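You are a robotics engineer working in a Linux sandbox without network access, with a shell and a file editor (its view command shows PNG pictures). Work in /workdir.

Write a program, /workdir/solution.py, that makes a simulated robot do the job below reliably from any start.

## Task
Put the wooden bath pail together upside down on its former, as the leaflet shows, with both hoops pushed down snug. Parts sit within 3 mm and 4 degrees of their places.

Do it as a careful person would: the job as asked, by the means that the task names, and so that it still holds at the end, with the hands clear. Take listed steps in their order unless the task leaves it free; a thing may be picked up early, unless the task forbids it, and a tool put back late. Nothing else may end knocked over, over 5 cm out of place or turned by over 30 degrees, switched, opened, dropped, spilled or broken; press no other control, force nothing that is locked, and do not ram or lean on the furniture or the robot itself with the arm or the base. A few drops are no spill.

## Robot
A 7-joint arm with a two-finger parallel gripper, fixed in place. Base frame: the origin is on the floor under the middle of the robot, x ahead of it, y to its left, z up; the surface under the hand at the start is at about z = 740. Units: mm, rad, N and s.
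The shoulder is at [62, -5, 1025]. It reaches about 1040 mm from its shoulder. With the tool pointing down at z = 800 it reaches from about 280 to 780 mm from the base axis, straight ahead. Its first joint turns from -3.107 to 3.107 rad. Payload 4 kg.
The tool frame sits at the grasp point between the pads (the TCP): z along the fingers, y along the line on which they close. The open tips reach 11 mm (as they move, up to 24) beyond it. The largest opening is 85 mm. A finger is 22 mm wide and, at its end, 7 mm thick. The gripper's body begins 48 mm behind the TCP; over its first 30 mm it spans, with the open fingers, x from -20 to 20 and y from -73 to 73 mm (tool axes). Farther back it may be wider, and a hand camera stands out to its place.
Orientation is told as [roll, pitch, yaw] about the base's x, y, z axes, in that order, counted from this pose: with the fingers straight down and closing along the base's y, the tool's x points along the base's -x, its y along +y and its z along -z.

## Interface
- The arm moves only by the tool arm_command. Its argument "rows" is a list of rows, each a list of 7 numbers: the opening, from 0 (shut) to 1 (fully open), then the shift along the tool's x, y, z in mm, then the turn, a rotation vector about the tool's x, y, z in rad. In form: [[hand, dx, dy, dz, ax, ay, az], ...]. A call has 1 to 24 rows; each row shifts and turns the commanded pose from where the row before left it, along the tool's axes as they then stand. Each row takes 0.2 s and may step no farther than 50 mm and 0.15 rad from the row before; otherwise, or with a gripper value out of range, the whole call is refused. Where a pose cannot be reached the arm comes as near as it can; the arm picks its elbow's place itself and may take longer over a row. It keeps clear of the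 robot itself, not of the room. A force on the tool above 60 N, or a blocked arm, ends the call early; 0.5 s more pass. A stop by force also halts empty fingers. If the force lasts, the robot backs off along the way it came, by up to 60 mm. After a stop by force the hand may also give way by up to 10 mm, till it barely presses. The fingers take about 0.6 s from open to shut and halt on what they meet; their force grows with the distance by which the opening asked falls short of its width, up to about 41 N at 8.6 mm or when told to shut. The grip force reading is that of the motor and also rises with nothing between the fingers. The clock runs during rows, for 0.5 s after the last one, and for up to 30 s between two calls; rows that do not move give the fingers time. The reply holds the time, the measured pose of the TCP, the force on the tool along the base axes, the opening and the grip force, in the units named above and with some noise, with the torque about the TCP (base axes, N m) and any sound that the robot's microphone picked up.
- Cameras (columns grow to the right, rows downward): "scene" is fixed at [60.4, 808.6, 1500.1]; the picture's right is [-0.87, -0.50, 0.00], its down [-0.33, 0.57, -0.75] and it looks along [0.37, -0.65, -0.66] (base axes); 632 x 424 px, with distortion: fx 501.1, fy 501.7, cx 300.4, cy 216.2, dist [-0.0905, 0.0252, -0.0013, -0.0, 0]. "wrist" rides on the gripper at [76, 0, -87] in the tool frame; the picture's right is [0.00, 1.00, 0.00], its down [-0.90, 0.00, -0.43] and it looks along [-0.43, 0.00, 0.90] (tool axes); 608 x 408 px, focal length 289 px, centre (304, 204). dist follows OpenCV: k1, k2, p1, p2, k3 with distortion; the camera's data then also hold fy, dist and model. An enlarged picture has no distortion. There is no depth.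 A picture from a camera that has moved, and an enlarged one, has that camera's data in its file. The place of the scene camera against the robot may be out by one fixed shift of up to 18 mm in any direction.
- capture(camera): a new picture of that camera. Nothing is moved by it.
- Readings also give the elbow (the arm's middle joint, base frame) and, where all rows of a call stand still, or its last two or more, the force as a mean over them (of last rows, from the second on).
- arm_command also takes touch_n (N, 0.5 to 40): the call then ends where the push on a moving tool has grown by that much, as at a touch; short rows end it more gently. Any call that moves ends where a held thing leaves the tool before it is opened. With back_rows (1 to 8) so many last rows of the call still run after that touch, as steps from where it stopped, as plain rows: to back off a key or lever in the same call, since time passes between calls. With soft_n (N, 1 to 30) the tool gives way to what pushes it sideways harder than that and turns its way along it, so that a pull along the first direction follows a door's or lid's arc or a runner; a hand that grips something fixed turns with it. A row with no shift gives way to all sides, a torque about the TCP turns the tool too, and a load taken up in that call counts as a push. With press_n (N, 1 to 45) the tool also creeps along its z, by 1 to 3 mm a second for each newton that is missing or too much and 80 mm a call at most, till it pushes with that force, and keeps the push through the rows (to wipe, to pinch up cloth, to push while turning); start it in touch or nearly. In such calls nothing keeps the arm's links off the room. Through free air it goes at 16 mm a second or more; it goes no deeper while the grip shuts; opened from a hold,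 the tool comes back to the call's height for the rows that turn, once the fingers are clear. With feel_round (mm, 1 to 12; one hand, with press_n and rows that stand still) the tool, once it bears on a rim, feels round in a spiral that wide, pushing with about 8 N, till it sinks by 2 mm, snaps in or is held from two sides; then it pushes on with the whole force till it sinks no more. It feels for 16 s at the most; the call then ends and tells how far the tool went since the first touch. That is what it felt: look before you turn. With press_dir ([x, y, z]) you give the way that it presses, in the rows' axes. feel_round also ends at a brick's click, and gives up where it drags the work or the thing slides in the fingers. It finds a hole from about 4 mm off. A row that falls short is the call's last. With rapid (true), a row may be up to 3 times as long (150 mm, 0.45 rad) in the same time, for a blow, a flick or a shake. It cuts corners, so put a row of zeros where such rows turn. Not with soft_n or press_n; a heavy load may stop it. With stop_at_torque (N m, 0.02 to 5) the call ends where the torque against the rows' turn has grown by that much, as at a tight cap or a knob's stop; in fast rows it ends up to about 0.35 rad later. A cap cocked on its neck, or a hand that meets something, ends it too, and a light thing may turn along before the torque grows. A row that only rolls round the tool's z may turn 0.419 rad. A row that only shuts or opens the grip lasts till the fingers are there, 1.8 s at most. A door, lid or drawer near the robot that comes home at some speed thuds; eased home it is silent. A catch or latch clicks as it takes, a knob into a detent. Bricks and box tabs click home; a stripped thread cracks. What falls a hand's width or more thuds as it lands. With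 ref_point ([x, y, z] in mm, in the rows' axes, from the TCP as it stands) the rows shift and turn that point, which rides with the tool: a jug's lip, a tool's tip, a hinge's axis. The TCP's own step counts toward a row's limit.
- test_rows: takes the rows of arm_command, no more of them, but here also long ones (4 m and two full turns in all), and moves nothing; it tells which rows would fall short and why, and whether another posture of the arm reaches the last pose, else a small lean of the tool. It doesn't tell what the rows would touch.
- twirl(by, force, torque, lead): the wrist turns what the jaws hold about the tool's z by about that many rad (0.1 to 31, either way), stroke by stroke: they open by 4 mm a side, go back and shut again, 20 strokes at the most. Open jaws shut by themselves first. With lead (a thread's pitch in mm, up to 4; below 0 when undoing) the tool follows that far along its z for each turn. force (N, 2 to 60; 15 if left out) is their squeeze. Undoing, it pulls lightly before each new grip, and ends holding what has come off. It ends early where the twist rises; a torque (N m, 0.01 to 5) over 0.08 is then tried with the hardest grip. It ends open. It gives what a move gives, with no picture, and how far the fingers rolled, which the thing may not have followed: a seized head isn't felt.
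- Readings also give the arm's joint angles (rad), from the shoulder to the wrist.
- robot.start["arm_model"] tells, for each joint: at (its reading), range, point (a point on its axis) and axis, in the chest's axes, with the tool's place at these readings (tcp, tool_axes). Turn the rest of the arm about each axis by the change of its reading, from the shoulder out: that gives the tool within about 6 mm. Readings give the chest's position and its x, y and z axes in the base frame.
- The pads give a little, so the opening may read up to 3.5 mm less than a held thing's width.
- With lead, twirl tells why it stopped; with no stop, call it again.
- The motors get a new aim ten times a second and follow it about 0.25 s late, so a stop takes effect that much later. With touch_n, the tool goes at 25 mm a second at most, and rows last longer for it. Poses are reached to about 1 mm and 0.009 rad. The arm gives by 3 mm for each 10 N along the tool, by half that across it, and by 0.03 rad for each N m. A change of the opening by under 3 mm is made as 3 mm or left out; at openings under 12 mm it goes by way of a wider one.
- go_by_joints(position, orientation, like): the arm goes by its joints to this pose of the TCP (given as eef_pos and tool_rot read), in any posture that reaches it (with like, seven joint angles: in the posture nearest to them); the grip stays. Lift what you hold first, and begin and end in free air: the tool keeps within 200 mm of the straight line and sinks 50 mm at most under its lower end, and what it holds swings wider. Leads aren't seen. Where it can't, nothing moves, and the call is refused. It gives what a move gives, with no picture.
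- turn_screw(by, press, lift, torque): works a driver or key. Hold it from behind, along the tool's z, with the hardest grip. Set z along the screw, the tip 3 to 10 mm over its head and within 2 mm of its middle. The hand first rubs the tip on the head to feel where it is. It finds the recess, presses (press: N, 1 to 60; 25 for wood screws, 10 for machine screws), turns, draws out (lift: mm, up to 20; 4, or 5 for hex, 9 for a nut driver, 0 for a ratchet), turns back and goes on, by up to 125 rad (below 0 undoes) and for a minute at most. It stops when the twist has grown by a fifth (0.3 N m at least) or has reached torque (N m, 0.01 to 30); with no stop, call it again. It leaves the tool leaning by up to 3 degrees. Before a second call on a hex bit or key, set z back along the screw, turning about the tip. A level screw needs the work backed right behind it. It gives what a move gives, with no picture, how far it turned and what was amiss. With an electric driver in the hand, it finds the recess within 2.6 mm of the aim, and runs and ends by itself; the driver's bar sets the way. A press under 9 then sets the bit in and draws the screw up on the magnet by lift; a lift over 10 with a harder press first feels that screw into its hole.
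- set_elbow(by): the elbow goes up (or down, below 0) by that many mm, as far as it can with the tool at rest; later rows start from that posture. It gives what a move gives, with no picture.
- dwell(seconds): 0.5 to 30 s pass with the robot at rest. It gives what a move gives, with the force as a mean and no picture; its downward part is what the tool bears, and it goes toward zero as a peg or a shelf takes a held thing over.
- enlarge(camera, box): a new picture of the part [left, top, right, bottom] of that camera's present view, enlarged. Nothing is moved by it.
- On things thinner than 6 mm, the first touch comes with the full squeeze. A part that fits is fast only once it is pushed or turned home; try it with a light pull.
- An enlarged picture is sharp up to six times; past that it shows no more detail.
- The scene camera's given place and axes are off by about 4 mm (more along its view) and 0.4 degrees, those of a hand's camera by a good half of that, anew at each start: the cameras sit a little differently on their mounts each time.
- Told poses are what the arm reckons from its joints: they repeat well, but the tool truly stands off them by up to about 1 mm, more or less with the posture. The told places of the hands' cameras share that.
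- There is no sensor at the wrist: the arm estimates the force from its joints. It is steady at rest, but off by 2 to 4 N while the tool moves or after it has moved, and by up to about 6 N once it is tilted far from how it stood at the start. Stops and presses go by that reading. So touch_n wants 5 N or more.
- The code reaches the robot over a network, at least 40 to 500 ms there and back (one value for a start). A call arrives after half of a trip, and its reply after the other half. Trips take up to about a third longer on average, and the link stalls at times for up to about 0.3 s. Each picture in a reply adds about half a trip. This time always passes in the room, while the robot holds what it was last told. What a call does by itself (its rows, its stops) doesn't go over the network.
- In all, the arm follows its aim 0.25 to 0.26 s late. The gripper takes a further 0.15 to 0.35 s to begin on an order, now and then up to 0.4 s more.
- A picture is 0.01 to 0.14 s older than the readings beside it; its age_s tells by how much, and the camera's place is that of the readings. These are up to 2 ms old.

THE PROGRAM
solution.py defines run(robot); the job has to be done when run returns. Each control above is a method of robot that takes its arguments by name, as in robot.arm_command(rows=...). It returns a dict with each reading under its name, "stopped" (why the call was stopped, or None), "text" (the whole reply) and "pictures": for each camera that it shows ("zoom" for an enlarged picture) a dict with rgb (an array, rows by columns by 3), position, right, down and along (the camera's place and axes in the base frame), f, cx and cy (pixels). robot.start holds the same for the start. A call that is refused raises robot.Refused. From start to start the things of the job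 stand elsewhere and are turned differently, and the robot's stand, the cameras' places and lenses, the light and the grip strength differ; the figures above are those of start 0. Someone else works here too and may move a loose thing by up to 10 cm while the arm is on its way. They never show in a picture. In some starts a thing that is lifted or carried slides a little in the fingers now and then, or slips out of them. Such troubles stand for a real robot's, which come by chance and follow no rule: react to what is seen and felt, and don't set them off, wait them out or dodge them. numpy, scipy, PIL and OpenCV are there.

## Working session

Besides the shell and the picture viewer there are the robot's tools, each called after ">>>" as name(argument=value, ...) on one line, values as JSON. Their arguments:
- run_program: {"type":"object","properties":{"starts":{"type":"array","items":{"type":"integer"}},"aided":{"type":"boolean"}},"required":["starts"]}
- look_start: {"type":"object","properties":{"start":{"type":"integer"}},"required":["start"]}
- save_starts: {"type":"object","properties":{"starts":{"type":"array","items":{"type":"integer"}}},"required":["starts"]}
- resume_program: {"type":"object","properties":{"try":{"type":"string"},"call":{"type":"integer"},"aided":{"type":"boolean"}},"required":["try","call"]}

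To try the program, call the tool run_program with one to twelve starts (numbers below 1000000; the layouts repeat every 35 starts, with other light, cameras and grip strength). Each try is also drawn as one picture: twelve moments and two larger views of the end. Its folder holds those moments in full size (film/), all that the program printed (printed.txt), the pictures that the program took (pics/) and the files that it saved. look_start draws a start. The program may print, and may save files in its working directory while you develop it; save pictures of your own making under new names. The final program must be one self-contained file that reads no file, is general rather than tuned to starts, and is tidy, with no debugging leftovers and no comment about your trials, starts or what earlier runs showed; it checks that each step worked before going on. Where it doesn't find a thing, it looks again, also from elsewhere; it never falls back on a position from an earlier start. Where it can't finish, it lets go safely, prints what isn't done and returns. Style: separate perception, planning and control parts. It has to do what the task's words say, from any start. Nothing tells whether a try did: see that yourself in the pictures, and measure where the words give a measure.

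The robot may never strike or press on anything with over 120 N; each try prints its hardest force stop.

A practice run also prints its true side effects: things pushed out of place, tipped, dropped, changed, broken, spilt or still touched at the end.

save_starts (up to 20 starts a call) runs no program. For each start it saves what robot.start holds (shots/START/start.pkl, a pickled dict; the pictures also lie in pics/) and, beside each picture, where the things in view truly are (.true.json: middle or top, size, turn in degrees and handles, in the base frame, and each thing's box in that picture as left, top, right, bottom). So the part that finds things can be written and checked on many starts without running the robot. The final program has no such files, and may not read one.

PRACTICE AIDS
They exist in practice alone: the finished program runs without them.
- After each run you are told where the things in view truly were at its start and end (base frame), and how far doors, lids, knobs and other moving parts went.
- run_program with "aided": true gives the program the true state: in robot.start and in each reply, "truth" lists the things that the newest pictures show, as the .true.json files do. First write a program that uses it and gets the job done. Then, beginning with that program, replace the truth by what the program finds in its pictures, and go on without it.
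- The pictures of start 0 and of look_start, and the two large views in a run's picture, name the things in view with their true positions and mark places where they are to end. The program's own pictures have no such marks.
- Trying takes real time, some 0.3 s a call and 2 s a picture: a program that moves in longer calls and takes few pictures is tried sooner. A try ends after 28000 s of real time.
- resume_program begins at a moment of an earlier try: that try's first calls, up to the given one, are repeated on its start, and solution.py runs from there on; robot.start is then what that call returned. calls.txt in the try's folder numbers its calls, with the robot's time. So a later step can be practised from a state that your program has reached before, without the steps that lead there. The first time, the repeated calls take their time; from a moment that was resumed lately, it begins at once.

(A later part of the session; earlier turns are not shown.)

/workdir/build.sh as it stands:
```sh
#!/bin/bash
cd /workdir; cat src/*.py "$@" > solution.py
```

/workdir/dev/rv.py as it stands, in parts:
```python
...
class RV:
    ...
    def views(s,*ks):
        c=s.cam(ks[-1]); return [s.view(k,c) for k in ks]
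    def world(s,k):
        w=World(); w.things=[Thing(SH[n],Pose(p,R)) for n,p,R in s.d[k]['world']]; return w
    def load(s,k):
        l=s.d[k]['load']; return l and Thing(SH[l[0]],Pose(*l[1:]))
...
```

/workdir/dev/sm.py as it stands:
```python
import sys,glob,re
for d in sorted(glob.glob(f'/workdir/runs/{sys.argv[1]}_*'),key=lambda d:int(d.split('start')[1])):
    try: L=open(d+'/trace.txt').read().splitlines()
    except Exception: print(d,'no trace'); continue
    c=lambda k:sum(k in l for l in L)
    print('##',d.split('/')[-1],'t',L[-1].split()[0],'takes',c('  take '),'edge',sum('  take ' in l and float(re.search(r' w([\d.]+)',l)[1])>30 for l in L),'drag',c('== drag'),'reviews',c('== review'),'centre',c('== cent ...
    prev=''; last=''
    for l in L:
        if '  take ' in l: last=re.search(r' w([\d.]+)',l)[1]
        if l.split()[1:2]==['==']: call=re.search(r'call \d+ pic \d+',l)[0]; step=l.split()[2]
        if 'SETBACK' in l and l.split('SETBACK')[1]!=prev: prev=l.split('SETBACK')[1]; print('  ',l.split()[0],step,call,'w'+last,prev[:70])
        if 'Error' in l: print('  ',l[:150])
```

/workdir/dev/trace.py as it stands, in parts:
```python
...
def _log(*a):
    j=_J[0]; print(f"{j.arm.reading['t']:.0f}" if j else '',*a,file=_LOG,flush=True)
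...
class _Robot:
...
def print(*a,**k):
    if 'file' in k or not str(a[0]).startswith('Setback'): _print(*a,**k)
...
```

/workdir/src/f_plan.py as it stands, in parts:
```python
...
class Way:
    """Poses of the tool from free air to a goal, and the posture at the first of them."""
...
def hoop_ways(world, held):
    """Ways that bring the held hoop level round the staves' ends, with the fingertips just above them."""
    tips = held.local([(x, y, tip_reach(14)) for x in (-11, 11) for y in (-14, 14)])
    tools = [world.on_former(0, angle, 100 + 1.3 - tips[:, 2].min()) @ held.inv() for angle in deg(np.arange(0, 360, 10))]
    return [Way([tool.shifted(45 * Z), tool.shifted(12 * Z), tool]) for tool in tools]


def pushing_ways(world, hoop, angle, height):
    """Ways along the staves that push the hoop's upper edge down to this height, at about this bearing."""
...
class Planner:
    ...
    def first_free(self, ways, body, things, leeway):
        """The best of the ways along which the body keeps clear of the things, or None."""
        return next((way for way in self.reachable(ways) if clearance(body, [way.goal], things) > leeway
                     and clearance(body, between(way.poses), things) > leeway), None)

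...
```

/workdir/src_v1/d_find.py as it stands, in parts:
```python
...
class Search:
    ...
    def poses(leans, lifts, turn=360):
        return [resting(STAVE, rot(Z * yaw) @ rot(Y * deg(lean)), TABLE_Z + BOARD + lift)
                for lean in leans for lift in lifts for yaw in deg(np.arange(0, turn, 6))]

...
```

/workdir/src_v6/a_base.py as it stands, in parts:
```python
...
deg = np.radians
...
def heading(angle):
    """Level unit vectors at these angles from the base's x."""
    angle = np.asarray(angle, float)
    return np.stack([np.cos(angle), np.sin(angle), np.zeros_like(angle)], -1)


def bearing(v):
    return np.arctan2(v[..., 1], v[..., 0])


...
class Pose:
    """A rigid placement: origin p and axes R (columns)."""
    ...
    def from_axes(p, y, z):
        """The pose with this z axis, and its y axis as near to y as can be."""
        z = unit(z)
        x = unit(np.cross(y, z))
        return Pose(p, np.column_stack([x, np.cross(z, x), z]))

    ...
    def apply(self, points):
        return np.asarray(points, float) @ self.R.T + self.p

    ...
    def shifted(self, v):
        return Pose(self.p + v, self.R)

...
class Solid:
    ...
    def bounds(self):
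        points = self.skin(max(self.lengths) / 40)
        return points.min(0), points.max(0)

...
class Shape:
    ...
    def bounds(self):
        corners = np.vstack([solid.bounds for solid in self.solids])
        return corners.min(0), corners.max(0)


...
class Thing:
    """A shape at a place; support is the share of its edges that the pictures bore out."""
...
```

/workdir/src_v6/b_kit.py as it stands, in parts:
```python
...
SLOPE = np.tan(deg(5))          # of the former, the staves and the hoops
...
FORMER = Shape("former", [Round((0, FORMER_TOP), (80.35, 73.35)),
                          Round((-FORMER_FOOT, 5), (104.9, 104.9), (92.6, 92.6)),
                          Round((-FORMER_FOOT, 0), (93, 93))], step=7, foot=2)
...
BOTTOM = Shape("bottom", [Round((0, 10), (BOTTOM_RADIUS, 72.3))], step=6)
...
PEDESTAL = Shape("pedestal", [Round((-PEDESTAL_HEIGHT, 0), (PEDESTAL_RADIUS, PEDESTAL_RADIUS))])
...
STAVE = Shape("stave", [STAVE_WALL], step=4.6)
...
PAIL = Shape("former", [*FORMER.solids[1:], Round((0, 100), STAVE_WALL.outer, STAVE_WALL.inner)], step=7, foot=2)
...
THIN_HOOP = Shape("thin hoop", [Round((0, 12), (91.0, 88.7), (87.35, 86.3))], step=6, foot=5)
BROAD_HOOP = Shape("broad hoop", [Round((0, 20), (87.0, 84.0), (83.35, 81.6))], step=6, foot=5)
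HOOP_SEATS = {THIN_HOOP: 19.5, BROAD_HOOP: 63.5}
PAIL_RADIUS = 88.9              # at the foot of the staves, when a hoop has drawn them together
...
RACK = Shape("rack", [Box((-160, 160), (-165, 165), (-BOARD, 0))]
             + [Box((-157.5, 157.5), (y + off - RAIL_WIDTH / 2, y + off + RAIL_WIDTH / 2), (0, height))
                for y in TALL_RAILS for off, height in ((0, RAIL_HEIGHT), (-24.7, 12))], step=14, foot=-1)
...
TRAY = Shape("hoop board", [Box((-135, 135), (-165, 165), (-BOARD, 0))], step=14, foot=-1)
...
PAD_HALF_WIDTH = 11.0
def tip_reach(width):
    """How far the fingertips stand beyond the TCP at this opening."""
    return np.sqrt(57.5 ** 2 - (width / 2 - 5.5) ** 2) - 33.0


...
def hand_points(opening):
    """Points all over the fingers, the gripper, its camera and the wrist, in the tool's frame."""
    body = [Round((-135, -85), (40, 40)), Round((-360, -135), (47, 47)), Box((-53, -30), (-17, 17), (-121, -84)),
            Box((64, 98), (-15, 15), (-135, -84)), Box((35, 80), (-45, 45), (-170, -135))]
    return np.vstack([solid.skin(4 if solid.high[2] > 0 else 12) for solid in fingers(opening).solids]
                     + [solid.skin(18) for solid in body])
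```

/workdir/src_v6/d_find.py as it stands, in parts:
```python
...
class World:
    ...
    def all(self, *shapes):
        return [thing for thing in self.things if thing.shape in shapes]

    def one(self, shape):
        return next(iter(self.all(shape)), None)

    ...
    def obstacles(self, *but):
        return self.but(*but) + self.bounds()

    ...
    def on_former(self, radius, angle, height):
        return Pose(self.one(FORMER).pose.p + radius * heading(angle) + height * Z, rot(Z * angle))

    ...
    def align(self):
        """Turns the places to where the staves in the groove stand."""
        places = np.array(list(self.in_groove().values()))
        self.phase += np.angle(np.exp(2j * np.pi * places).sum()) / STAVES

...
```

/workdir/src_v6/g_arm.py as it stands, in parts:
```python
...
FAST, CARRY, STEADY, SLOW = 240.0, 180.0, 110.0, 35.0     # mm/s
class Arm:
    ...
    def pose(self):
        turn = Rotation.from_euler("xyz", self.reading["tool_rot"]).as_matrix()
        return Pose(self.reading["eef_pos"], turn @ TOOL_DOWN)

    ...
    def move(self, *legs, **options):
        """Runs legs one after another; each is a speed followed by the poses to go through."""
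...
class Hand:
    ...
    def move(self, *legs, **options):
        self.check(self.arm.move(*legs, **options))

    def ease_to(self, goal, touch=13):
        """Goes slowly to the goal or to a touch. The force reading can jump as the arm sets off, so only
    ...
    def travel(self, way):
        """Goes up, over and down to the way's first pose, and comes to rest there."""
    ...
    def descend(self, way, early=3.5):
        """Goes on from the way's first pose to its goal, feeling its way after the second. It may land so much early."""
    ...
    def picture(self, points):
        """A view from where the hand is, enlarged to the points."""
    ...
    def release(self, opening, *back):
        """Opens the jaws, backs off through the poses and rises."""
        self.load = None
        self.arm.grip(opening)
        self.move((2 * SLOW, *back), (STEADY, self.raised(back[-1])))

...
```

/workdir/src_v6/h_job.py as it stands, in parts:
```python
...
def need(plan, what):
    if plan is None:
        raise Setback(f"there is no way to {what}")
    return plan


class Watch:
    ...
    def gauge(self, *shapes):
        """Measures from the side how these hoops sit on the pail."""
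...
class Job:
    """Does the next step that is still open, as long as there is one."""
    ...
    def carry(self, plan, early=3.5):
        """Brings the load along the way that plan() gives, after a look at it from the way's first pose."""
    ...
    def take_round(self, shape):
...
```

```bash
cd /workdir; python3 dev/sm.py 030; for s in 12 14 2 23; do echo == $s; sed -n '/== look_ring/,$p' runs/030_start$s/trace.txt | grep "TRUTH\|ease\|== lay_hoop" | awk '/ease/{n++; if(n%2==0) print; next}{print}' | cut -c1-170; done
```

```text
## 030_start2 t 766 takes 15 edge 2 drag 0 reviews 5 centre 1 joints 0
## 030_start12 t 695 takes 14 edge 0 drag 0 reviews 4 centre 1 joints 0
## 030_start14 t 781 takes 14 edge 0 drag 0 reviews 3 centre 1 joints 0
## 030_start23 t 936 takes 16 edge 3 drag 0 reviews 8 centre 1 joints 0
   567 move_stave call 290 pic 82 w52.0  the stave slipped out of the fingers
== 12
513   TRUTH ring [] r [79.4 79.4 80.  81.  79.4 78.4 79.6 80.  79.7 79. ] [0, 0, 0, 0, 0, 0, 0, 0, 0, 0]
538 == lay_hoop call 339 pic 95 cpu24
549   ease None [-0.3 -0.  -0.2] F [1.  1.4 1.3]
565   TRUTH gauge [('thin ', 782.0, 0)] r [78.  79.1 79.  79.1 78.6 78.4 78.8 79.4 78.7 78. ] [0, 0, 0, 0, 0, 0, 0, 0, 0, 0]
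573   ease None [0.  0.1 1.8] F [-1.2  1.8  4.4]
583   ease None [ 0.6 -0.3  1.8] F [-0.7  0.4  2.5]
591   ease None [ 0.1 -0.1  2.8] F [0.  0.7 3.7]
606   TRUTH gauge [('thin ', 782.0, 0)] r [78.  79.1 79.  79.1 78.6 78.4 78.8 79.4 78.7 78. ] [0, 0, 0, 0, 0, 0, 0, 0, 0, 0]
631 == lay_hoop call 390 pic 109 cpu28
638   ease None [ 0.2  0.4 -0.6] F [-1.   1.4  0.7]
655   TRUTH gauge [('thin ', 782.0, 0), ('broad', 831.0, 1)] r [78.  79.1 79.  79.1 78.6 78.4 78.8 79.4 78.7 78. ] [0, 0, 0, 0, 0, 0, 0, 0, 0, 0]
662   ease None [0.5 0.1 1.8] F [-0.4  0.7  4.5]
671   ease None [0.6 0.1 1.2] F [-1.4  1.7  3.1]
678   ease None [ 0.3 -0.2  0.9] F [0.3 1.2 2.2]
695   TRUTH gauge [('thin ', 783.0, 0), ('broad', 831.0, 0)] r [78.  79.1 79.  79.1 78.6 78.4 78.8 78.8 78.7 78. ] [0, 0, 0, 0, 0, 0, 0, 0, 0, 0]
== 14
574   TRUTH ring [] r [80.2 80.  80.  79.1 79.4 79.7 79.6 80.2 79.7 80. ] [0, 0, 0, 0, 0, 0, 0, 0, 0, 0]
603 == lay_hoop call 341 pic 96 cpu25
612   ease None [-0.4 -0.1 -0.5] F [ 1.   0.3 -1. ]
630   TRUTH gauge [('thin ', 780.0, 1)] r [78.6 79.1 79.  77.8 78.  78.7 78.8 78.8 77.8 78. ] [0, 0, 0, 0, 0, 0, 0, 0, 0, 0]
640   ease None [0.4 1.  3.6] F [0.5 1.2 8.5]
650   ease None [0.5 0.  0.5] F [0.6 0.6 1.5]
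660   ease None [-0.5  0.   1.7] F [0.2 0.6 2.4]
676   TRUTH gauge [('thin ', 780.0, 1)] r [78.6 79.1 79.  77.8 77.4 78.7 78.8 78.8 77.8 78. ] [0, 0, 0, 0, 0, 0, 0, 0, 0, 0]
708 == lay_hoop call 391 pic 108 cpu29
718   ease None [-0.3  0.1 -0.1] F [ 1.3  0.1 -1.5]
736   TRUTH gauge [('thin ', 780.0, 1), ('broad', 832.0, 1)] r [78.6 79.1 79.  77.8 77.4 78.7 78.8 78.8 77.8 78. ] [0, 0, 0, 0, 0, 0, 0, 0, 0, 0]
745   ease None [-0.3  0.2  0.8] F [1.5 2.  1.1]
754   ease None [ 0.3 -0.5  1.1] F [0.7 0.1 0.6]
766   ease None [-0.1 -0.6  0.5] F [ 1.4  1.9 -0.8]
781   TRUTH gauge [('thin ', 780.0, 1), ('broad', 831.0, 0)] r [78.6 79.1 79.  77.8 77.4 78.4 78.8 78.8 77.8 78. ] [0, 0, 0, 0, 0, 0, 0, 0, 0, 0]
== 2
574   TRUTH ring [] r [79.7 80.2 80.2 79.7 80.2 79.7 80.  80.  80.  80. ] [0, 0, 0, 0, 0, 0, 0, 0, 0, 0]
599 == lay_hoop call 358 pic 98 cpu31
606   ease None [ 0.6  0.2 -0.1] F [ 2.2 -0.1  1.4]
626   TRUTH gauge [('thin ', 780.0, 1)] r [78.7 78.8 78.  78.7 78.8 78.7 78.  78.8 79.1 79. ] [0, 0, 0, 0, 0, 0, 0, 0, 0, 0]
634   ease None [ 0.6 -0.3  3. ] F [1.1 0.2 8.9]
644   ease None [ 0.  -0.1  2.8] F [ 0.  -0.6  5.7]
655   ease None [-0.1  0.4  1.2] F [0.4 1.1 4. ]
673   TRUTH gauge [('thin ', 780.0, 1)] r [78.7 78.8 78.  78.7 78.8 78.7 78.  79.4 79.1 79. ] [0, 0, 0, 0, 0, 0, 0, 0, 0, 0]
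696 == lay_hoop call 407 pic 110 cpu35
708   ease None [-0.1 -0.6  0.1] F [ 1.6 -0.9  0.7]
725   TRUTH gauge [('thin ', 780.0, 1), ('broad', 832.0, 1)] r [78.7 78.8 78.  78.7 78.8 78.7 78.  78.8 79.1 79. ] [0, 0, 0, 0, 0, 0, 0, 0, 0, 0]
735   ease None [-0.3  0.2  1.3] F [0.3 1.6 5.2]
744   ease None [ 0.5 -0.2  1.4] F [ 1.9 -0.2  4.1]
753   ease None [-0.2  0.7  0.7] F [1.1 0.7 3.5]
766   TRUTH gauge [('thin ', 780.0, 1), ('broad', 831.0, 0)] r [78.7 78.8 78.  78.7 78.8 78.7 78.  78.8 79.1 79. ] [0, 0, 0, 0, 0, 0, 0, 0, 0, 0]
== 23
712   TRUTH ring [] r [79.4 79.6 79.  79.7 80.2 79.1 79.2 79.4 80.3 79. ] [0, 0, 0, 0, 0, 0, 0, 0, 0, 0]
742 == lay_hoop call 381 pic 111 cpu46
755   ease None [-0.   0.1 -0.1] F [-1.9 -0.7 -2.4]
776   TRUTH gauge [('thin ', 782.0, 0)] r [78.4 78.8 79.  78.7 78.8 79.1 78.6 78.6 79.1 79. ] [0, 0, 0, 0, 0, 0, 0, 0, 0, 0]
786   ease None [ 0.2 -0.1  2.2] F [0.6 0.2 3.6]
799   ease None [ 0.6 -0.5  2.3] F [-0.7  0.1  2.9]
810   ease None [0.4 0.6 3.2] F [-1.8  0.   3.2]
830   TRUTH gauge [('thin ', 783.0, 0)] r [78.4 78.8 79.  78.7 78.8 79.1 78.6 78.6 79.1 79. ] [0, 0, 0, 0, 0, 0, 0, 0, 0, 0]
857 == lay_hoop call 435 pic 125 cpu50
867   ease None [-0.2 -0.2 -0.3] F [-0.8  0.3 -1.4]
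884   TRUTH gauge [('thin ', 783.0, 0), ('broad', 832.0, 0)] r [78.4 78.8 79.  78.7 78.8 79.1 78.6 78.6 79.1 79. ] [0, 0, 0, 0, 0, 0, 0, 0, 0, 0]
897   ease None [ 0.8 -0.1  2.6] F [-2.6  1.1  4.8]
906   ease None [ 0.5 -0.1  2. ] F [-1.1 -0.3  3.8]
917   ease None [ 0.3 -0.1  2.1] F [-1.6  0.3  4. ]
936   TRUTH gauge [('thin ', 783.0, 0), ('broad', 832.0, 0)] r [78.7 78.8 79.  78.7 78.8 79.1 78.6 78.6 79.1 79. ] [0, 0, 0, 0, 0, 0, 0, 0, 0, 0]
```

```bash
cd /workdir && for s in 14 12 2 23; do grep -A3 "TRUTH ring" runs/030_start$s/trace.txt | cut -c1-100; done; sed -n '/^class Camera/,/^class View/p' src/c_see.py; ls shots | tr '\n' ' '; tail -5 dev/trace.py; sed -n 322,328p runs/030_start14/calls.txt
```

```text
574   TRUTH ring [] r [80.2 80.  80.  79.1 79.4 79.7 79.6 80.2 79.7 80. ] [0, 0, 0, 0, 0, 0, 0, 0, 0
574 == take_round call 328 pic 92 cpu24
574 == locate call 328 pic 92 cpu24
588   put thin hoop[601.3 424.7 746.2] t0.1 s0.82 |e[0.3 0.7 0.2] t0 y-24
513   TRUTH ring [] r [79.4 79.4 80.  81.  79.4 78.4 79.6 80.  79.7 79. ] [0, 0, 0, 0, 0, 0, 0, 0, 0
513 == take_round call 327 pic 91 cpu23
513 == locate call 327 pic 91 cpu23
524   put thin hoop[703.9 414.1 746.3] t0.2 s0.78 |e[-0.1  0.1  0.3] t0 y148
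574   TRUTH ring [] r [79.7 80.2 80.2 79.7 80.2 79.7 80.  80.  80.  80. ] [0, 0, 0, 0, 0, 0, 0, 0, 0
574 == take_round call 346 pic 94 cpu30
574 == locate call 346 pic 94 cpu30
586   put thin hoop[623.9 289.8 745.9] t0.3 s0.77 |e[-0.1 -1.2 -0.1] t0 y-86
712   TRUTH ring [] r [79.4 79.6 79.  79.7 80.2 79.1 79.2 79.4 80.3 79. ] [0, 0, 0, 0, 0, 0, 0, 0, 0
712 == take_round call 368 pic 107 cpu45
712 == locate call 368 pic 107 cpu45
717    set_elbow [0.11, 1.07, -0.8, 0.67, 0.4, 1.48, 2.08] -> [0.222, 0.991, -0.335, 0.688, -0.012, 
class Camera:
    """The wrist camera: where it is told to sit on the tool, and by how much it truly sits otherwise."""

    def __init__(self, picture, tool):
        self.told = tool.inv() @ self.told_pose(picture)
        self.error = Pose()
        self.focal, self.centre = picture["f"], np.array([picture["cx"], picture["cy"]])
        self.size = np.array(picture["rgb"].shape[1::-1])
        self.board_hue = None       # as this camera shows it in this light; pale wood is yellower

    @staticmethod
    def told_pose(picture):
        return Pose.from_axes(picture["position"], picture["down"], picture["along"])

    @property
    def sight(self):
        """The line, in the tool's axes, to the middle of what the fingers leave free of the picture."""
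        return self.told.R @ unit([0, -0.12, 1])

    def aimed(self, R, target, distance):
        """The tool pose with these axes that has the target on that line."""
        return Pose(target - R @ (self.told.p + distance * self.sight), R)

    def box_around(self, points, tool):
        """The part of the picture to enlarge so as to see these points."""
        local = (tool @ self.told @ self.error).local(points)
        pixels = local[:, :2] / np.maximum(local[:, 2:], 20) * self.focal + self.centre
        low, high = np.clip([pixels.min(0) - 8, pixels.max(0) + 8], 0, self.size)
        half = self.size / 2 * np.clip(((high - low) / self.size).max(), 0.2, 1)
        middle = np.clip((low + high) / 2, half, self.size - half)
        return [int(round(edge)) for edge in (*(middle - half), *(middle + half))]


class View:
0 1 10 11 12 13 14 15 16 17 18 19 2 20 21 22 23 24 25 26 27 28 29 3 30 31 32 33 34 4 5 6 7 8 9 def run(robot):
    j=Job(_Robot(robot)); _J[0]=j
    try: j.run()
    except Exception: _log(_tb.format_exc()); print(_tb.format_exc()[-600:])
    _pk.dump(_VIEWS,open('views.pkl','wb')); print('t',round(j.arm.reading['t']),'calls',j.hand.robot.n,'pics',len(_VIEWS),'cpu',round(_tm.process_time()))
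322 566.5 s arm_command
323 566.8 s enlarge
324 570.3 s arm_command
325 570.6 s enlarge
326 571.8 s set_elbow
327 574.3 s arm_command
328 574.5 s enlarge
```

```bash
cd /workdir && cat > dev/resume.py <<'E'

# ---- hot start from an earlier try (dev only)
_SH={x.name:x for x in (FORMER,RACK,TRAY,THIN_HOOP,BROAD_HOOP,BOTTOM,STAVE,PEDESTAL)}
def _hot(robot,candidates):
    now=robot.start
    name,pic,t=min(candidates,key=lambda c:abs(now['t']-c[2]))
    st=_pk.load(open(f"/workdir/shots/{int(name.split('start')[1])%35}/start.pkl",'rb'))
    r=_Robot(robot); r.start=st; j=Job(r); _J[0]=j; a=j.arm; a.reading=robot.dwell(seconds=0.5); a.aim=a.pose; a.opening=float(min(a.width,85))
    e=_pk.load(open(f'/workdir/runs/{name}/views.pkl','rb'))[pic]
    j.hand.camera.told=Pose(*e['cam'][:2]); j.hand.camera.error=Pose(*e['cam'][2:]); j.hand.camera.board_hue=23.3
    j.world.things=[Thing(_SH[n],Pose(p,R),0.7) for n,p,R in e['world']]; j.world.align(); j.ring_seen=True
    return j
def _truth(tag,shoot=True):
    if shoot: _J[0].hand.picture(_J[0].world.one(FORMER).pose.apply(PAIL.skin))
    T=_TR[0]; f=[x for x in T if 'former' in x['name']]; S=[x for x in T if 'pail stave' in x['name']]
    _log('TRUTH',tag,[(x['name'][:5],x['centre'],x['tilt'],x['foot_top_z']) for x in T if 'copper' in x['name'] and x['centre'][2]>765],
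          'r',np.mean([np.hypot(*(np.array(x['centre'])-f[0]['centre'])[:2]) for x in S]).round(2) if f else None,'zmax',max([0]+[x['centre'][2] for x in S]),'F',_J[0].arm.force)
E
cat > dev/x2.py <<'E'

def ledge(world, angle, lean, side, height, off=0):
    corner = world.on_former(PAIL_RADIUS + 2.2 + off - SLOPE * height, angle, height)
    out = corner.x
    tool = Pose.from_axes(corner.p, side * corner.y, -Z - out * np.tan(deg(lean)))
    return tool.shifted(tool.x * np.sign(tool.x @ out) * PAD_HALF_WIDTH - tool.z * tip_reach(0))
def run(robot):
    robot.start=robot.dwell(seconds=0.5) if 't' not in robot.start else robot.start
    j=_hot(robot,[(_NAME,_PIC,0)]); w,h,arm=j.world,j.hand,j.arm
    try:
      for shape in HOOP_SEATS:
        thin=shape is THIN_HOOP
        j.take_round(shape)
        a=deg(-90); d=(10 if thin else 6)*heading(a)
        def ways(): return [Way([p.shifted(d) for p in x.poses]) for x in hoop_ways(w, h.load.thing.pose)]
        j.carry(lambda: need(j.planner.first_free([Way([p.shifted(2*Z) for p in x.poses]) for x in ways()], hand_points(14), w.obstacles(*w.all(STAVE)), 0.3), "lay"))
        _truth('held')
        h.release(14, arm.aim.shifted(20 * Z)); _truth('cocked')
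        lo,mid,hi,end=(22,42,57,17) if thin else (42,62,80,58)
        opts={Way([ledge(w,a,30,s,130,25),ledge(w,a,30,s,lo,25),ledge(w,a,30,s,lo)]):s for s in (1,-1)}
        way=need(j.planner.first_free(list(opts),hand_points(0),w.obstacles(*w.all(STAVE)),0.3),'ledge'); s=opts[way]
        arm.opening=0; h.travel(way); h.descend(way); _truth('under')
        for z in [*range(mid,hi+1,3),*range(hi-5,end,-5),end]:
            p=ledge(w,a,30,s,z); h.move((SLOW,p),(SLOW,p)); _truth(f'at {z}')
        h.move((SLOW,ledge(w,a,30,s,end,12)),(STEADY,ledge(w,a,30,s,130,25))); _truth('left')
        j.watch.gauge(shape); _truth('gauged',False)
        hoop=w.one(shape); others = w.obstacles(hoop, *w.all(STAVE))
        for seat in ((22,19) if thin else (66,63,60)):
            arm.opening=0
            for angle in bearing(hoop.pose.z) + deg([180, 60, 300]):
                way = need(j.planner.first_free(pushing_ways(w, hoop, angle, seat+shape.bounds[1][2]), hand_points(0), others, 0.3),'push')
                h.travel(way); h.descend(Way(way.poses[:-1])); f0=arm.force; h.ease_to(way.goal,20); _log('TRUTH push',seat,(arm.pose.p-way.goal.p)[2].round(1),arm.force-f0)
                h.move((2 * SLOW, way.poses[1]), (STEADY, way.poses[0]))
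            j.watch.gauge(shape); _truth('pushed',False)
    except Exception: print(_tb.format_exc()[-700:])
    _pk.dump(_VIEWS,open('views.pkl','wb'))
E
echo "
_NAME,_PIC='030_start14',92" > /tmp/n.py; ./build.sh dev/trace.py dev/resume.py /tmp/n.py dev/x2.py; python3 -c "import solution"
```

```text
(no output)
```

>>> resume_program(try="030_start14", call=327, aided=true)

```text
start 14: the program ran to its end; ended at 985 s after 234 calls; force stops 0; side effects: none; picture: runs/031_start14/film.png
truly, at the start (base frame, mm): pail former middle [517.0, 111.0, 789.0], turned -97.0 degrees; pail bottom middle [452.0, -141.0, 791.0], turned -97.0 degrees; pail stave middle [361.0, 536.0, 796.0], turned -172.0 degrees; pail stave middle [369.0, 473.0, 796.0], turned -172.0 degrees; pail stave middle [377.0, 411.0, 796.0], turned -172.0 degrees; pail stave middle [385.0, 348.0, 796.0], turned -172.0 degrees; pail stave middle [394.0, 286.0, 796.0], turned -172.0 degrees; pail stave middle [420.0, 544.0, 796.0], turned -172.0 degrees; pail stave middle [428.0, 481.0, 796.0], turned -172.0 degrees; pail stave middle [437.0, 419.0, 796.0], turned -172.0 degrees; pail stave middle [445.0, 356.0, 796.0], turned -172.0 degrees; pail stave middle [453.0, 294.0, 796.0], turned -172.0 degrees; thin copper hoop middle [601.0, 424.0, 752.0], turned -24.0 degrees; broad copper hoop middle [648.0, -251.0, 756.0], turned -30.0 degrees; hoop board middle [530.0, -196.0, 763.0], turned -97.0 degrees
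truly, at the end (base frame, mm): pail former middle [517.0, 111.0, 789.0], turned -97.0 degrees; pail bottom middle [517.0, 111.0, 843.0], turned -87.0 degrees; pail stave middle [470.0, 48.0, 808.0], turned -126.0 degrees; pail stave middle [442.0, 136.0, 808.0], turned 162.0 degrees; pail stave middle [517.0, 190.0, 808.0], turned 90.0 degrees; pail stave middle [591.0, 136.0, 808.0], turned 17.0 degrees; pail stave middle [563.0, 48.0, 808.0], turned -54.0 degrees; pail stave middle [442.0, 87.0, 808.0], turned -163.0 degrees; pail stave middle [471.0, 175.0, 808.0], turned 126.0 degrees; pail stave middle [563.0, 175.0, 808.0], turned 54.0 degrees; pail stave middle [591.0, 87.0, 808.0], turned -18.0 degrees; pail stave middle [516.0, 33.0, 808.0], turned -90.0 degrees; thin copper hoop middle [517.0, 111.0, 781.0], turned 37.0 degrees; broad copper hoop middle [517.0, 111.0, 830.0], turned -8.0 degrees; hoop board middle [530.0, -196.0, 763.0], turned -97.0 degrees; stave rack middle [512.0, 429.0, 758.0], turned -82.0 degrees
```

```bash
cd /workdir; grep "TRUTH\|SETB\|STOP" runs/031_start14/trace.txt | sed 's/\.0//g; s/TRUTH//' | cut -c1-190
```

```text
615  held [('thin ', [518, 102, 866], 1, [857, 875])] r 79.79 zmax 808 F [2.  1.3 0.5]
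619  cocked [('thin ', [517, 103, 837], 24, [780, 894])] r 79.45 zmax 808 F [ 1.3  0.9 -0.5]
626  under [('thin ', [517, 103, 837], 24, [780, 894])] r 79.45 zmax 808 F [ 1.2  1.  -1.4]
628  at 42 [('thin ', [519, 106, 836], 22, [788, 884])] r 79.51 zmax 808 F [ 2.1  0.6 -2.4]
630  at 45 [('thin ', [520, 107, 837], 20, [793, 880])] r 79.49 zmax 808 F [ 1.6  0.1 -1.8]
631  at 48 [('thin ', [521, 109, 837], 19, [798, 876])] r 79.42 zmax 808 F [ 2.3 -0.5 -1.2]
633  at 51 [('thin ', [516, 113, 804], 8, [781, 827])] r 799 zmax 808 F [ 2.5 -0.5 -1.2]
634  at 54 [('thin ', [516, 113, 804], 8, [780, 827])] r 79.15 zmax 808 F [ 1.2 -1.6 -2. ]
636  at 57 [('thin ', [516, 113, 803], 8, [779, 828])] r 79.15 zmax 808 F [ 1.9 -1.1 -2.9]
637  at 52 [('thin ', [516, 113, 801], 8, [778, 823])] r 79.15 zmax 808 F [ 3.2 -0.8 -0.2]
639  at 47 [('thin ', [516, 113, 797], 7, [777, 817])] r 79.15 zmax 808 F [ 2.6 -0.2 -1. ]
640  at 42 [('thin ', [516, 112, 793], 5, [775, 811])] r 795 zmax 808 F [ 2.   0.2 -1.3]
642  at 37 [('thin ', [517, 112, 789], 4, [774, 804])] r 78.95 zmax 808 F [ 1.   0.9 -0.8]
643  at 32 [('thin ', [517, 112, 786], 3, [774, 798])] r 78.65 zmax 808 F [ 1.  -0.1 -1.1]
645  at 27 [('thin ', [517, 111, 782], 1, [775, 789])] r 78.65 zmax 808 F [0.5 0.7 2.5]
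646  at 22 [('thin ', [517, 111, 781], 1, [774, 789])] r 78.65 zmax 808 F [ 2.5  2.  -2.1]
648  at 17 [('thin ', [517, 111, 781], 1, [774, 789])] r 78.65 zmax 808 F [ 1.6  0.8 -0.8]
650  left [('thin ', [517, 111, 781], 1, [774, 789])] r 78.55 zmax 808 F [ 1.3  2.8 -2.7]
667  gauged [('thin ', [517, 111, 781], 1, [774, 789])] r 78.55 zmax 808 F [ 0.4 -1.   0.1]
676  push 22 -0.1 [-1.2 -0.6  1.4]
686  push 22 -0.7 [-0.9  0.3  0.4]
696  push 22 0.4 [ 0.1 -2.3 -0.3]
713  pushed [('thin ', [517, 111, 781], 1, [774, 789])] r 78.65 zmax 808 F [ 2.1  0.6 -1.9]
724  push 19 -0.2 [-0.1 -0.8  0.1]
734  push 19 -0.2 [-0.3  0.4 -0.7]
744  push 19 -0.5 [-0.2  1.  -0.7]
760  pushed [('thin ', [517, 111, 781], 1, [774, 789])] r 78.65 zmax 808 F [ 2.  -0.6 -2.1]
799  held [('thin ', [517, 111, 781], 1, [774, 789]), ('broad', [517, 107, 870], 2, [857, 883])] r 78.65 zmax 808 F [ 0.8  0.6 -1.4]
802  cocked [('thin ', [517, 111, 781], 1, [774, 789]), ('broad', [518, 107, 850], 14, [812, 887])] r 78.49 zmax 808 F [ 2.2 -0.3 -1.9]
811  under [('thin ', [517, 111, 781], 1, [774, 789]), ('broad', [518, 107, 850], 14, [812, 887])] r 78.49 zmax 808 F [ 2.7  0.8 -0.8]
813  at 62 [('thin ', [517, 111, 781], 1, [774, 789]), ('broad', [518, 108, 850], 13, [814, 887])] r 78.59 zmax 808 F [ 1.4 -0.2 -2.4]
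814  at 65 [('thin ', [517, 111, 782], 1, [774, 789]), ('broad', [519, 109, 850], 12, [815, 886])] r 78.59 zmax 808 F [ 1.8  0.1 -2.2]
816  at 68 [('thin ', [517, 111, 782], 1, [774, 789]), ('broad', [520, 110, 850], 12, [816, 885])] r 78.49 zmax 808 F [ 2.  -0.9 -1.9]
817  at 71 [('thin ', [517, 111, 782], 1, [774, 789]), ('broad', [520, 111, 849], 11, [820, 879])] r 78.49 zmax 808 F [ 1.5  1.7 -2.4]
819  at 74 [('thin ', [517, 111, 782], 1, [774, 789]), ('broad', [520, 111, 849], 11, [822, 876])] r 78.59 zmax 808 F [ 1.5  0.5 -3. ]
820  at 77 [('thin ', [517, 111, 782], 1, [775, 789]), ('broad', [520, 112, 849], 11, [820, 878])] r 78.49 zmax 808 F [ 1.2  0.4 -2.1]
822  at 80 [('thin ', [517, 111, 782], 1, [775, 789]), ('broad', [519, 112, 849], 11, [818, 880])] r 78.59 zmax 808 F [ 2.7  2.5 -1.8]
823  at 75 [('thin ', [517, 111, 782], 0, [775, 789]), ('broad', [519, 112, 849], 10, [818, 880])] r 78.59 zmax 808 F [ 2.7  1.6 -1. ]
825  at 70 [('thin ', [517, 111, 782], 0, [775, 789]), ('broad', [519, 112, 849], 10, [818, 880])] r 78.59 zmax 808 F [ 1.7  2.1 -1.7]
826  at 65 [('thin ', [517, 111, 782], 0, [775, 789]), ('broad', [519, 112, 849], 10, [818, 880])] r 78.59 zmax 808 F [ 1.9  0.6 -1.3]
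828  at 60 [('thin ', [517, 111, 782], 0, [775, 789]), ('broad', [519, 112, 849], 10, [818, 880])] r 78.59 zmax 808 F [ 1.6  1.1 -1.7]
829  at 58 [('thin ', [517, 111, 782], 0, [775, 789]), ('broad', [519, 112, 849], 10, [818, 880])] r 78.59 zmax 808 F [ 1.9  1.1 -1.3]
832  left [('thin ', [517, 111, 782], 0, [775, 789]), ('broad', [519, 112, 849], 10, [818, 880])] r 78.59 zmax 808 F [ 2.2  1.4 -2.7]
845  gauged [('thin ', [517, 111, 782], 0, [775, 789]), ('broad', [519, 112, 849], 10, [818, 880])] r 78.59 zmax 808 F [ 2.2  0.5 -1.4]
856  push 66 0.4 [-0.7  0.6  0. ]
865  push 66 -0.7 [ 0.2 -1.3  0.5]
875  push 66 -0.7 [-1.1 -1.2  0.1]
890  pushed [('thin ', [517, 111, 782], 0, [775, 789]), ('broad', [517, 111, 830], 0, [819, 841])] r 78.5 zmax 808 F [ 2.7  0.3 -0.8]
903  push 63 -0.2 [ 0.1  0.1 -1. ]
912  push 63 0.1 [-0.6 -0.4  0.8]
922  push 63 -0 [ 0.  -0.7  0.1]
937  pushed [('thin ', [517, 111, 782], 0, [775, 789]), ('broad', [517, 111, 830], 0, [819, 841])] r 78.5 zmax 808 F [ 1.1  0.3 -1.5]
950  push 60 0.8 [-1.1 -0.9  2.8]
959  push 60 1.4 [0.4 0.6 2.6]
970  push 60 1.2 [-2.3  0.   4.1]
984  pushed [('thin ', [517, 111, 781], 0, [775, 788]), ('broad', [517, 111, 830], 0, [819, 840])] r 78.5 zmax 808 F [ 3.   0.5 -0.7]
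```

```bash
cd /workdir && cat dev/tr.sh; grep -n "take open\|inhand\|SETB\|found\|== drag" runs/029_start231/trace.txt | sed -n '11,200p' | cut -c1-170 | awk -F: '{$1="";print}' | grep -v "open30 w9.3 cost0\|t0\.[0-9] s0" | head -70
```

```text
#!/bin/bash
# tr.sh run t0 t1 [width] : compact trace
awk -v a=$2 -v b=$3 '$1>=a && $1<=b' /workdir/runs/$1/trace.txt | grep -v "set_elbow\|  former d" | sed -E 's/ +/ /g; s/\[ /[/g; s/ \]/]/g; s/\. / /g; s/\.\]/]/g; s/ cpu[0-9]+//; s/stave\[/[/' | cut -c1-${4:-125}
 86   take open52 w10.0 cost0.3 z [ 63.  76. -16.] at [-49.5 -59.    5. ]
 166   inhand stave[ 622.5 -128.1  930.3] t1.3 s0.86 r88.2 y-90 |e[-0.5 -1.1  0.3] t1 y-90 d [-1.  -0.   5.7] [0.9 0.1 0. ]
 171   SETBACK the stave slipped out of the fingers
 200   found stave[ 611.9 -183.1  761.6] t104.5 s0.74 y91 hollow |e[-0.1 -0.1  0.6] t105 y88
 243   take open62 w50.5 cost1.6 z [  6.  22. -97.] at [12.5  2.6  6.9]
 259   inhand stave[665.1 238.7 831.7] t84.9 s0.81 y95 up |e[ 0.1 -1.3 -0.3] t84 y96 d [-1.3  0.2  1.2] [-0.3 -0.3  0. ]
 322   take open63 w52.0 cost0.4 z [ -3.  18. -98.] at [-11.6  -0.    4.8]
 336   inhand stave[ 697.7 -292.9  826.7] t94.7 s0.96 y5 hollow |e[-1.3  0.1  0.7] t95 y10 d [ 0.6  0.1 -0.1] [-0.3  0.4  0.1]
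 377   inhand stave[ 622.4 -126.9  935. ] t1.8 s0.77 r87.0 y-90 |e[-0.6 -0.9  1. ] t2 y-90 d [-0.5  0.4  0.9] [ 0.3 -0.   0.1]
 416   inhand stave[ 674.6 -109.5  933.9] t1.2 s0.80 r86.5 y-54 |e[ 0.6  0.5 -1.1] t1 y-54 d [-1.   0.6  1.8] [-0.3  0.3  0. ]
 451   inhand stave[707.2 -68.  934.8] t1.3 s0.85 r88.2 y-18 |e[ 0.2 -0.  -0.2] t2 y-19 d [-0.4  0.2 -0.6] [ 0.3 -0.2  0.1]
 506   inhand stave[706.9 -11.6 934.5] t1.2 s0.74 r88.0 y18 |e[-1.1  0.4 -0.5] t2 y18 d [-0.9  0.6  1.1] [-0.2 -0.5  0.3]
 534   SETBACK the stave slipped out of the fingers
 564   found stave[477.7 333.7 796.5] t2.4 s0.83 y-176 |e[-0.3 -0.3  0.5] t2 y-175
 694   take open63 w52.0 cost0.3 z [ -0.  41. -91.] at [15.9 -0.  13.9]
 752   inhand stave[539.1 -11.8 936. ] t1.0 s0.81 r88.7 y161 |e[-0.9  0.2  0. ] t1 y162 d [-0.7  0.7  0.4] [ 0.2 -0.4  0.1]
 802   take open63 w52.0 cost2.9 z [ 41.   1. -91.] at [-18.9  -0.   13.1]
 906   take open63 w52.0 cost2.6 z [  7.  40. -91.] at [-18.9   0.   13.1]
 922   inhand stave[567.6 264.3 885.1] t3.8 s0.72 y6 |e[ 0.6  0.3 -0.9] t1 y10 d [0.  0.2 4.9] [-2.6 -4.1 -0.1]
 929   SETBACK the stave slipped out of the fingers
 967   found stave[611.1 270.  763.7] t106.9 s0.69 y161 hollow |e[-0.9  0.   0.7] t108 y159
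 990   take open63 w52.0 cost0.2 z [-21.  11. -97.] at [-10.6   0.    4.9]
 1005   inhand stave[663.2 239.9 825.7] t95.4 s0.87 y-61 hollow |e[ 0.2 -1.1 -1.3] t95 y-70 d [0.5 0.  1.5] [ 0.1 -0.3 -0. ]
 1010   SETBACK the stave slipped out of the fingers
 1040   found stave[679.7 238.1 751.6] t95.3 s0.77 y1 hollow |e[-1.3  0.1 -0.4] t95 y-22
 1059   take open63 w52.0 cost3.1 z [ 37. -17. -91.] at [-19.3  -0.   13.2]
 1077   inhand stave[563.6 285.  887.8] t2.6 s0.86 y3 |e[-0.4  0.   0.8] t1 y3 d [-1.   0.4  1.2] [ 0.3  2.3 -0.3]
 1087   inhand stave[663.4 239.5 822.8] t95.0 s0.84 y-31 hollow |e[-1.6 -0.5 -0.2] t93 y-28 d [ 0.2  0.1 -0.5] [-0.  0. -0.]
 1115   take open63 w52.0 cost2.5 z [ 35. -21. -91.] at [-18.7   0.   13. ]
 1132   inhand stave[562.9 285.2 886.8] t1.9 s0.84 y4 |e[0.9 0.2 0.8] t1 y4 d [-0.1  0.6  1.4] [-0.6  1.3 -0.1]
 1141   inhand stave[664.1 239.6 822.7] t94.9 s0.84 y-31 hollow |e[-1.9 -0.4 -0.3] t94 y-32 d [ 0.1  0.3 -0.4] [-0.  -0.  -0.2]
 1168   take open63 w52.0 cost2.5 z [ 35. -21. -91.] at [-18.5  -0.   12.9]
 1185   inhand stave[561.5 285.1 887.8] t5.8 s0.89 y3 |e[-1.5  0.1  0.8] t1 y3 d [-1.1  0.  -0.2] [ 0.1  5.4 -0.2]
 1194   inhand stave[663.9 239.7 823.3] t95.0 s0.82 y-29 hollow |e[-2.1  0.7  1.3] t90 y-40 d [ 0.   0.1 -0.2] [-0.  0.  0.]
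 1222   take open63 w52.0 cost2.5 z [ 35. -20. -91.] at [-18.7   0.   13. ]
 1239   inhand stave[563.8 285.9 887. ] t1.3 s0.87 y3 |e[ 0.8 -0.1 -0. ] t1 y2 d [-0.4  0.1  1.6] [0.5 0.5 0.4]
 1249   inhand stave[664.  239.3 823.2] t95.1 s0.85 y-30 hollow |e[-1.   0.3 -0.8] t95 y-21 d [ 0.2  0.  -0.1] [0.  0.  0.1]
 1274   take open63 w52.0 cost2.5 z [ 34. -21. -92.] at [-18.5  -0.   12.9]
 1291   inhand stave[562.1 285.6 886.9] t4.9 s0.83 y2 |e[-0.9 -0.4  0.9] t2 y1 d [-0.3  0.1  0.3] [0.6 4.3 0.2]
 1301   inhand stave[663.5 240.3 822.6] t94.7 s0.82 y-31 hollow |e[-1.5  1.3  0.6] t91 y16 d [ 0.2  0.  -0.3] [ 0. -0.  0.]
 1328   take open63 w52.0 cost2.6 z [ 35. -20. -91.] at [-18.7  -0.   13. ]
 1338   SETBACK the stave slipped out of the fingers
 1366   found stave[647.7 212.5 758.7] t77.9 s0.83 y-34 up |e[-1.3 -0.5  0.7] t77 y-31
 1383   take open63 w52.0 cost0.4 z [ 25. -14. -96.] at [11.   0.  11.2]
 1445   inhand stave[ 570.7 -110.7  935.5] t1.2 s0.87 r88.5 y-126 |e[-1.3 -0.7 -0.5] t1 y-126 d [-0.9  0.1  1.2] [0.7 0.4 0.3]
 1494   take open22 w3.5 cost0.1 z [   4.   -8. -100.] at [ 43.5 -75.4  26.9]
 1507   inhand thin hoop[621.6 -40.9 901.3] t1.8 s0.69 |e[-0.4 -0.1  0.2] t1 y-76 d [-1.9  0.3  1.5] [ 1.2  1.6 -0. ]
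 1598   take open22 w3.5 cost0.2 z [  -8.    5. -100.] at [-71.9  41.5  26.9]
```

```bash
cd /workdir && ls && wc -l src/*.py && cat build.sh && dev/tr.sh 029_start231 1040 1200 200 | head -80
```

```text
build.sh
dev
montage.py
old
pics
runs
shots
solution.py
src
src_v1
src_v2
src_v3
src_v4
src_v5
src_v6
start0
trace.txt
v
   250 src/a_base.py
    78 src/b_kit.py
   205 src/c_see.py
   403 src/d_find.py
   107 src/e_kin.py
   427 src/f_plan.py
   256 src/g_arm.py
   476 src/h_job.py
  2202 total
#!/bin/bash
cd /workdir; cat src/*.py "$@" > solution.py
1040 put rack[617.2 267.2 746] t0.0 s0.34
1040 found [679.7 238.1 751.6] t95.3 s0.77 y1 hollow |e[-1.3 0.1 -0.4] t95 y-22
1040 == move_stave call 488 pic 151
1040 == review call 488 pic 151
1053 put rack[617.2 267.2 746] t0.0 s0.34
1053 put [679.8 237.5 752] t94.9 s0.75 y-35 hollow |e[-1.2 -0.5 0] t95 y-22
1053 == move_stave call 494 pic 154
1059 confirm [679.5 237.6 751.9] t94.8 s0.75 y-30 hollow |e[-1.5 -0.4 -0.1] t95 y-22 d [-0.3 0.1 -0.1]
1059 take open63 w52.0 cost3.1 z [37 -17 -91] at [-19.3 -0 13.2]
1063 ease None [-0.1 -0.2 0.1] F [-0.6 -0.6 -0.2]
1069 holding 51.7 51.7
1069 == set_stave_down call 500 pic 155
1077 inhand [563.6 285 887.8] t2.6 s0.86 y3 |e[-0.4 0 0.8] t1 y3 d [-1 0.4 1.2] [0.3 2.3 -0.3]
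1087 inhand [663.4 239.5 822.8] t95.0 s0.84 y-31 hollow |e[-1.6 -0.5 -0.2] t93 y-28 d [0.2 0.1 -0.5] [-0 0 -0]
1094 ease None [0 -0.1 -0.1] F [0.4 0.7 0.4]
1094 put [663.9 239.7 752.4] t95.1 s0.84 y-31 hollow |e[-1.1 -0.3 -70.6] t93 y-28
1098 == review call 511 pic 157
1108 put rack[617.2 267.2 746] t0.0 s0.34
1108 put [664.9 239.5 752.2] t95.0 s0.75 y-29 hollow |e[-1.1 -0.5 0.2] t95 y-31
1108 == move_stave call 517 pic 160
1115 confirm [664.6 239.5 752.1] t94.7 s0.75 y-30 hollow |e[-1.4 -0.5 0.1] t95 y-31 d [-0.3 -0 -0.1]
1115 take open63 w52.0 cost2.5 z [35 -21 -91] at [-18.7 0 13]
1119 ease None [0.4 -0.1 0.4] F [-0.4 1.7 0]
1124 holding 51.7 51.7
1124 == set_stave_down call 523 pic 161
1132 inhand [562.9 285.2 886.8] t1.9 s0.84 y4 |e[0.9 0.2 0.8] t1 y4 d [-0.1 0.6 1.4] [-0.6 1.3 -0.1]
1141 inhand [664.1 239.6 822.7] t94.9 s0.84 y-31 hollow |e[-1.9 -0.4 -0.3] t94 y-32 d [0.1 0.3 -0.4] [-0 -0 -0.2]
1148 ease None [0.4 -0.5 0.5] F [0.6 0.9 0]
1148 put [664.2 239.3 753] t94.9 s0.84 y-31 hollow |e[-1.8 -0.7 -70] t94 y-32
1153 == review call 534 pic 163
1162 put rack[617.2 267.2 746] t0.0 s0.34
1162 put [665 239 752.6] t95.0 s0.82 y-34 hollow |e[-1 0 0.6] t95 y-31
1162 == move_stave call 540 pic 166
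1168 confirm [664.7 239.2 752.4] t94.5 s0.82 y-32 hollow |e[-1.3 0.2 0.4] t95 y-31 d [-0.3 0.2 -0.2]
1168 take open63 w52.0 cost2.5 z [35 -21 -91] at [-18.5 -0 12.9]
1172 ease None [0.2 -0.3 0.6] F [-1.2 1.3 -0.4]
1177 holding 51.7 51.7
1177 == set_stave_down call 546 pic 167
1185 inhand [561.5 285.1 887.8] t5.8 s0.89 y3 |e[-1.5 0.1 0.8] t1 y3 d [-1.1 0 -0.2] [0.1 5.4 -0.2]
1194 inhand [663.9 239.7 823.3] t95.0 s0.82 y-29 hollow |e[-2.1 0.7 1.3] t90 y-40 d [0 0.1 -0.2] [-0 0 0]
```

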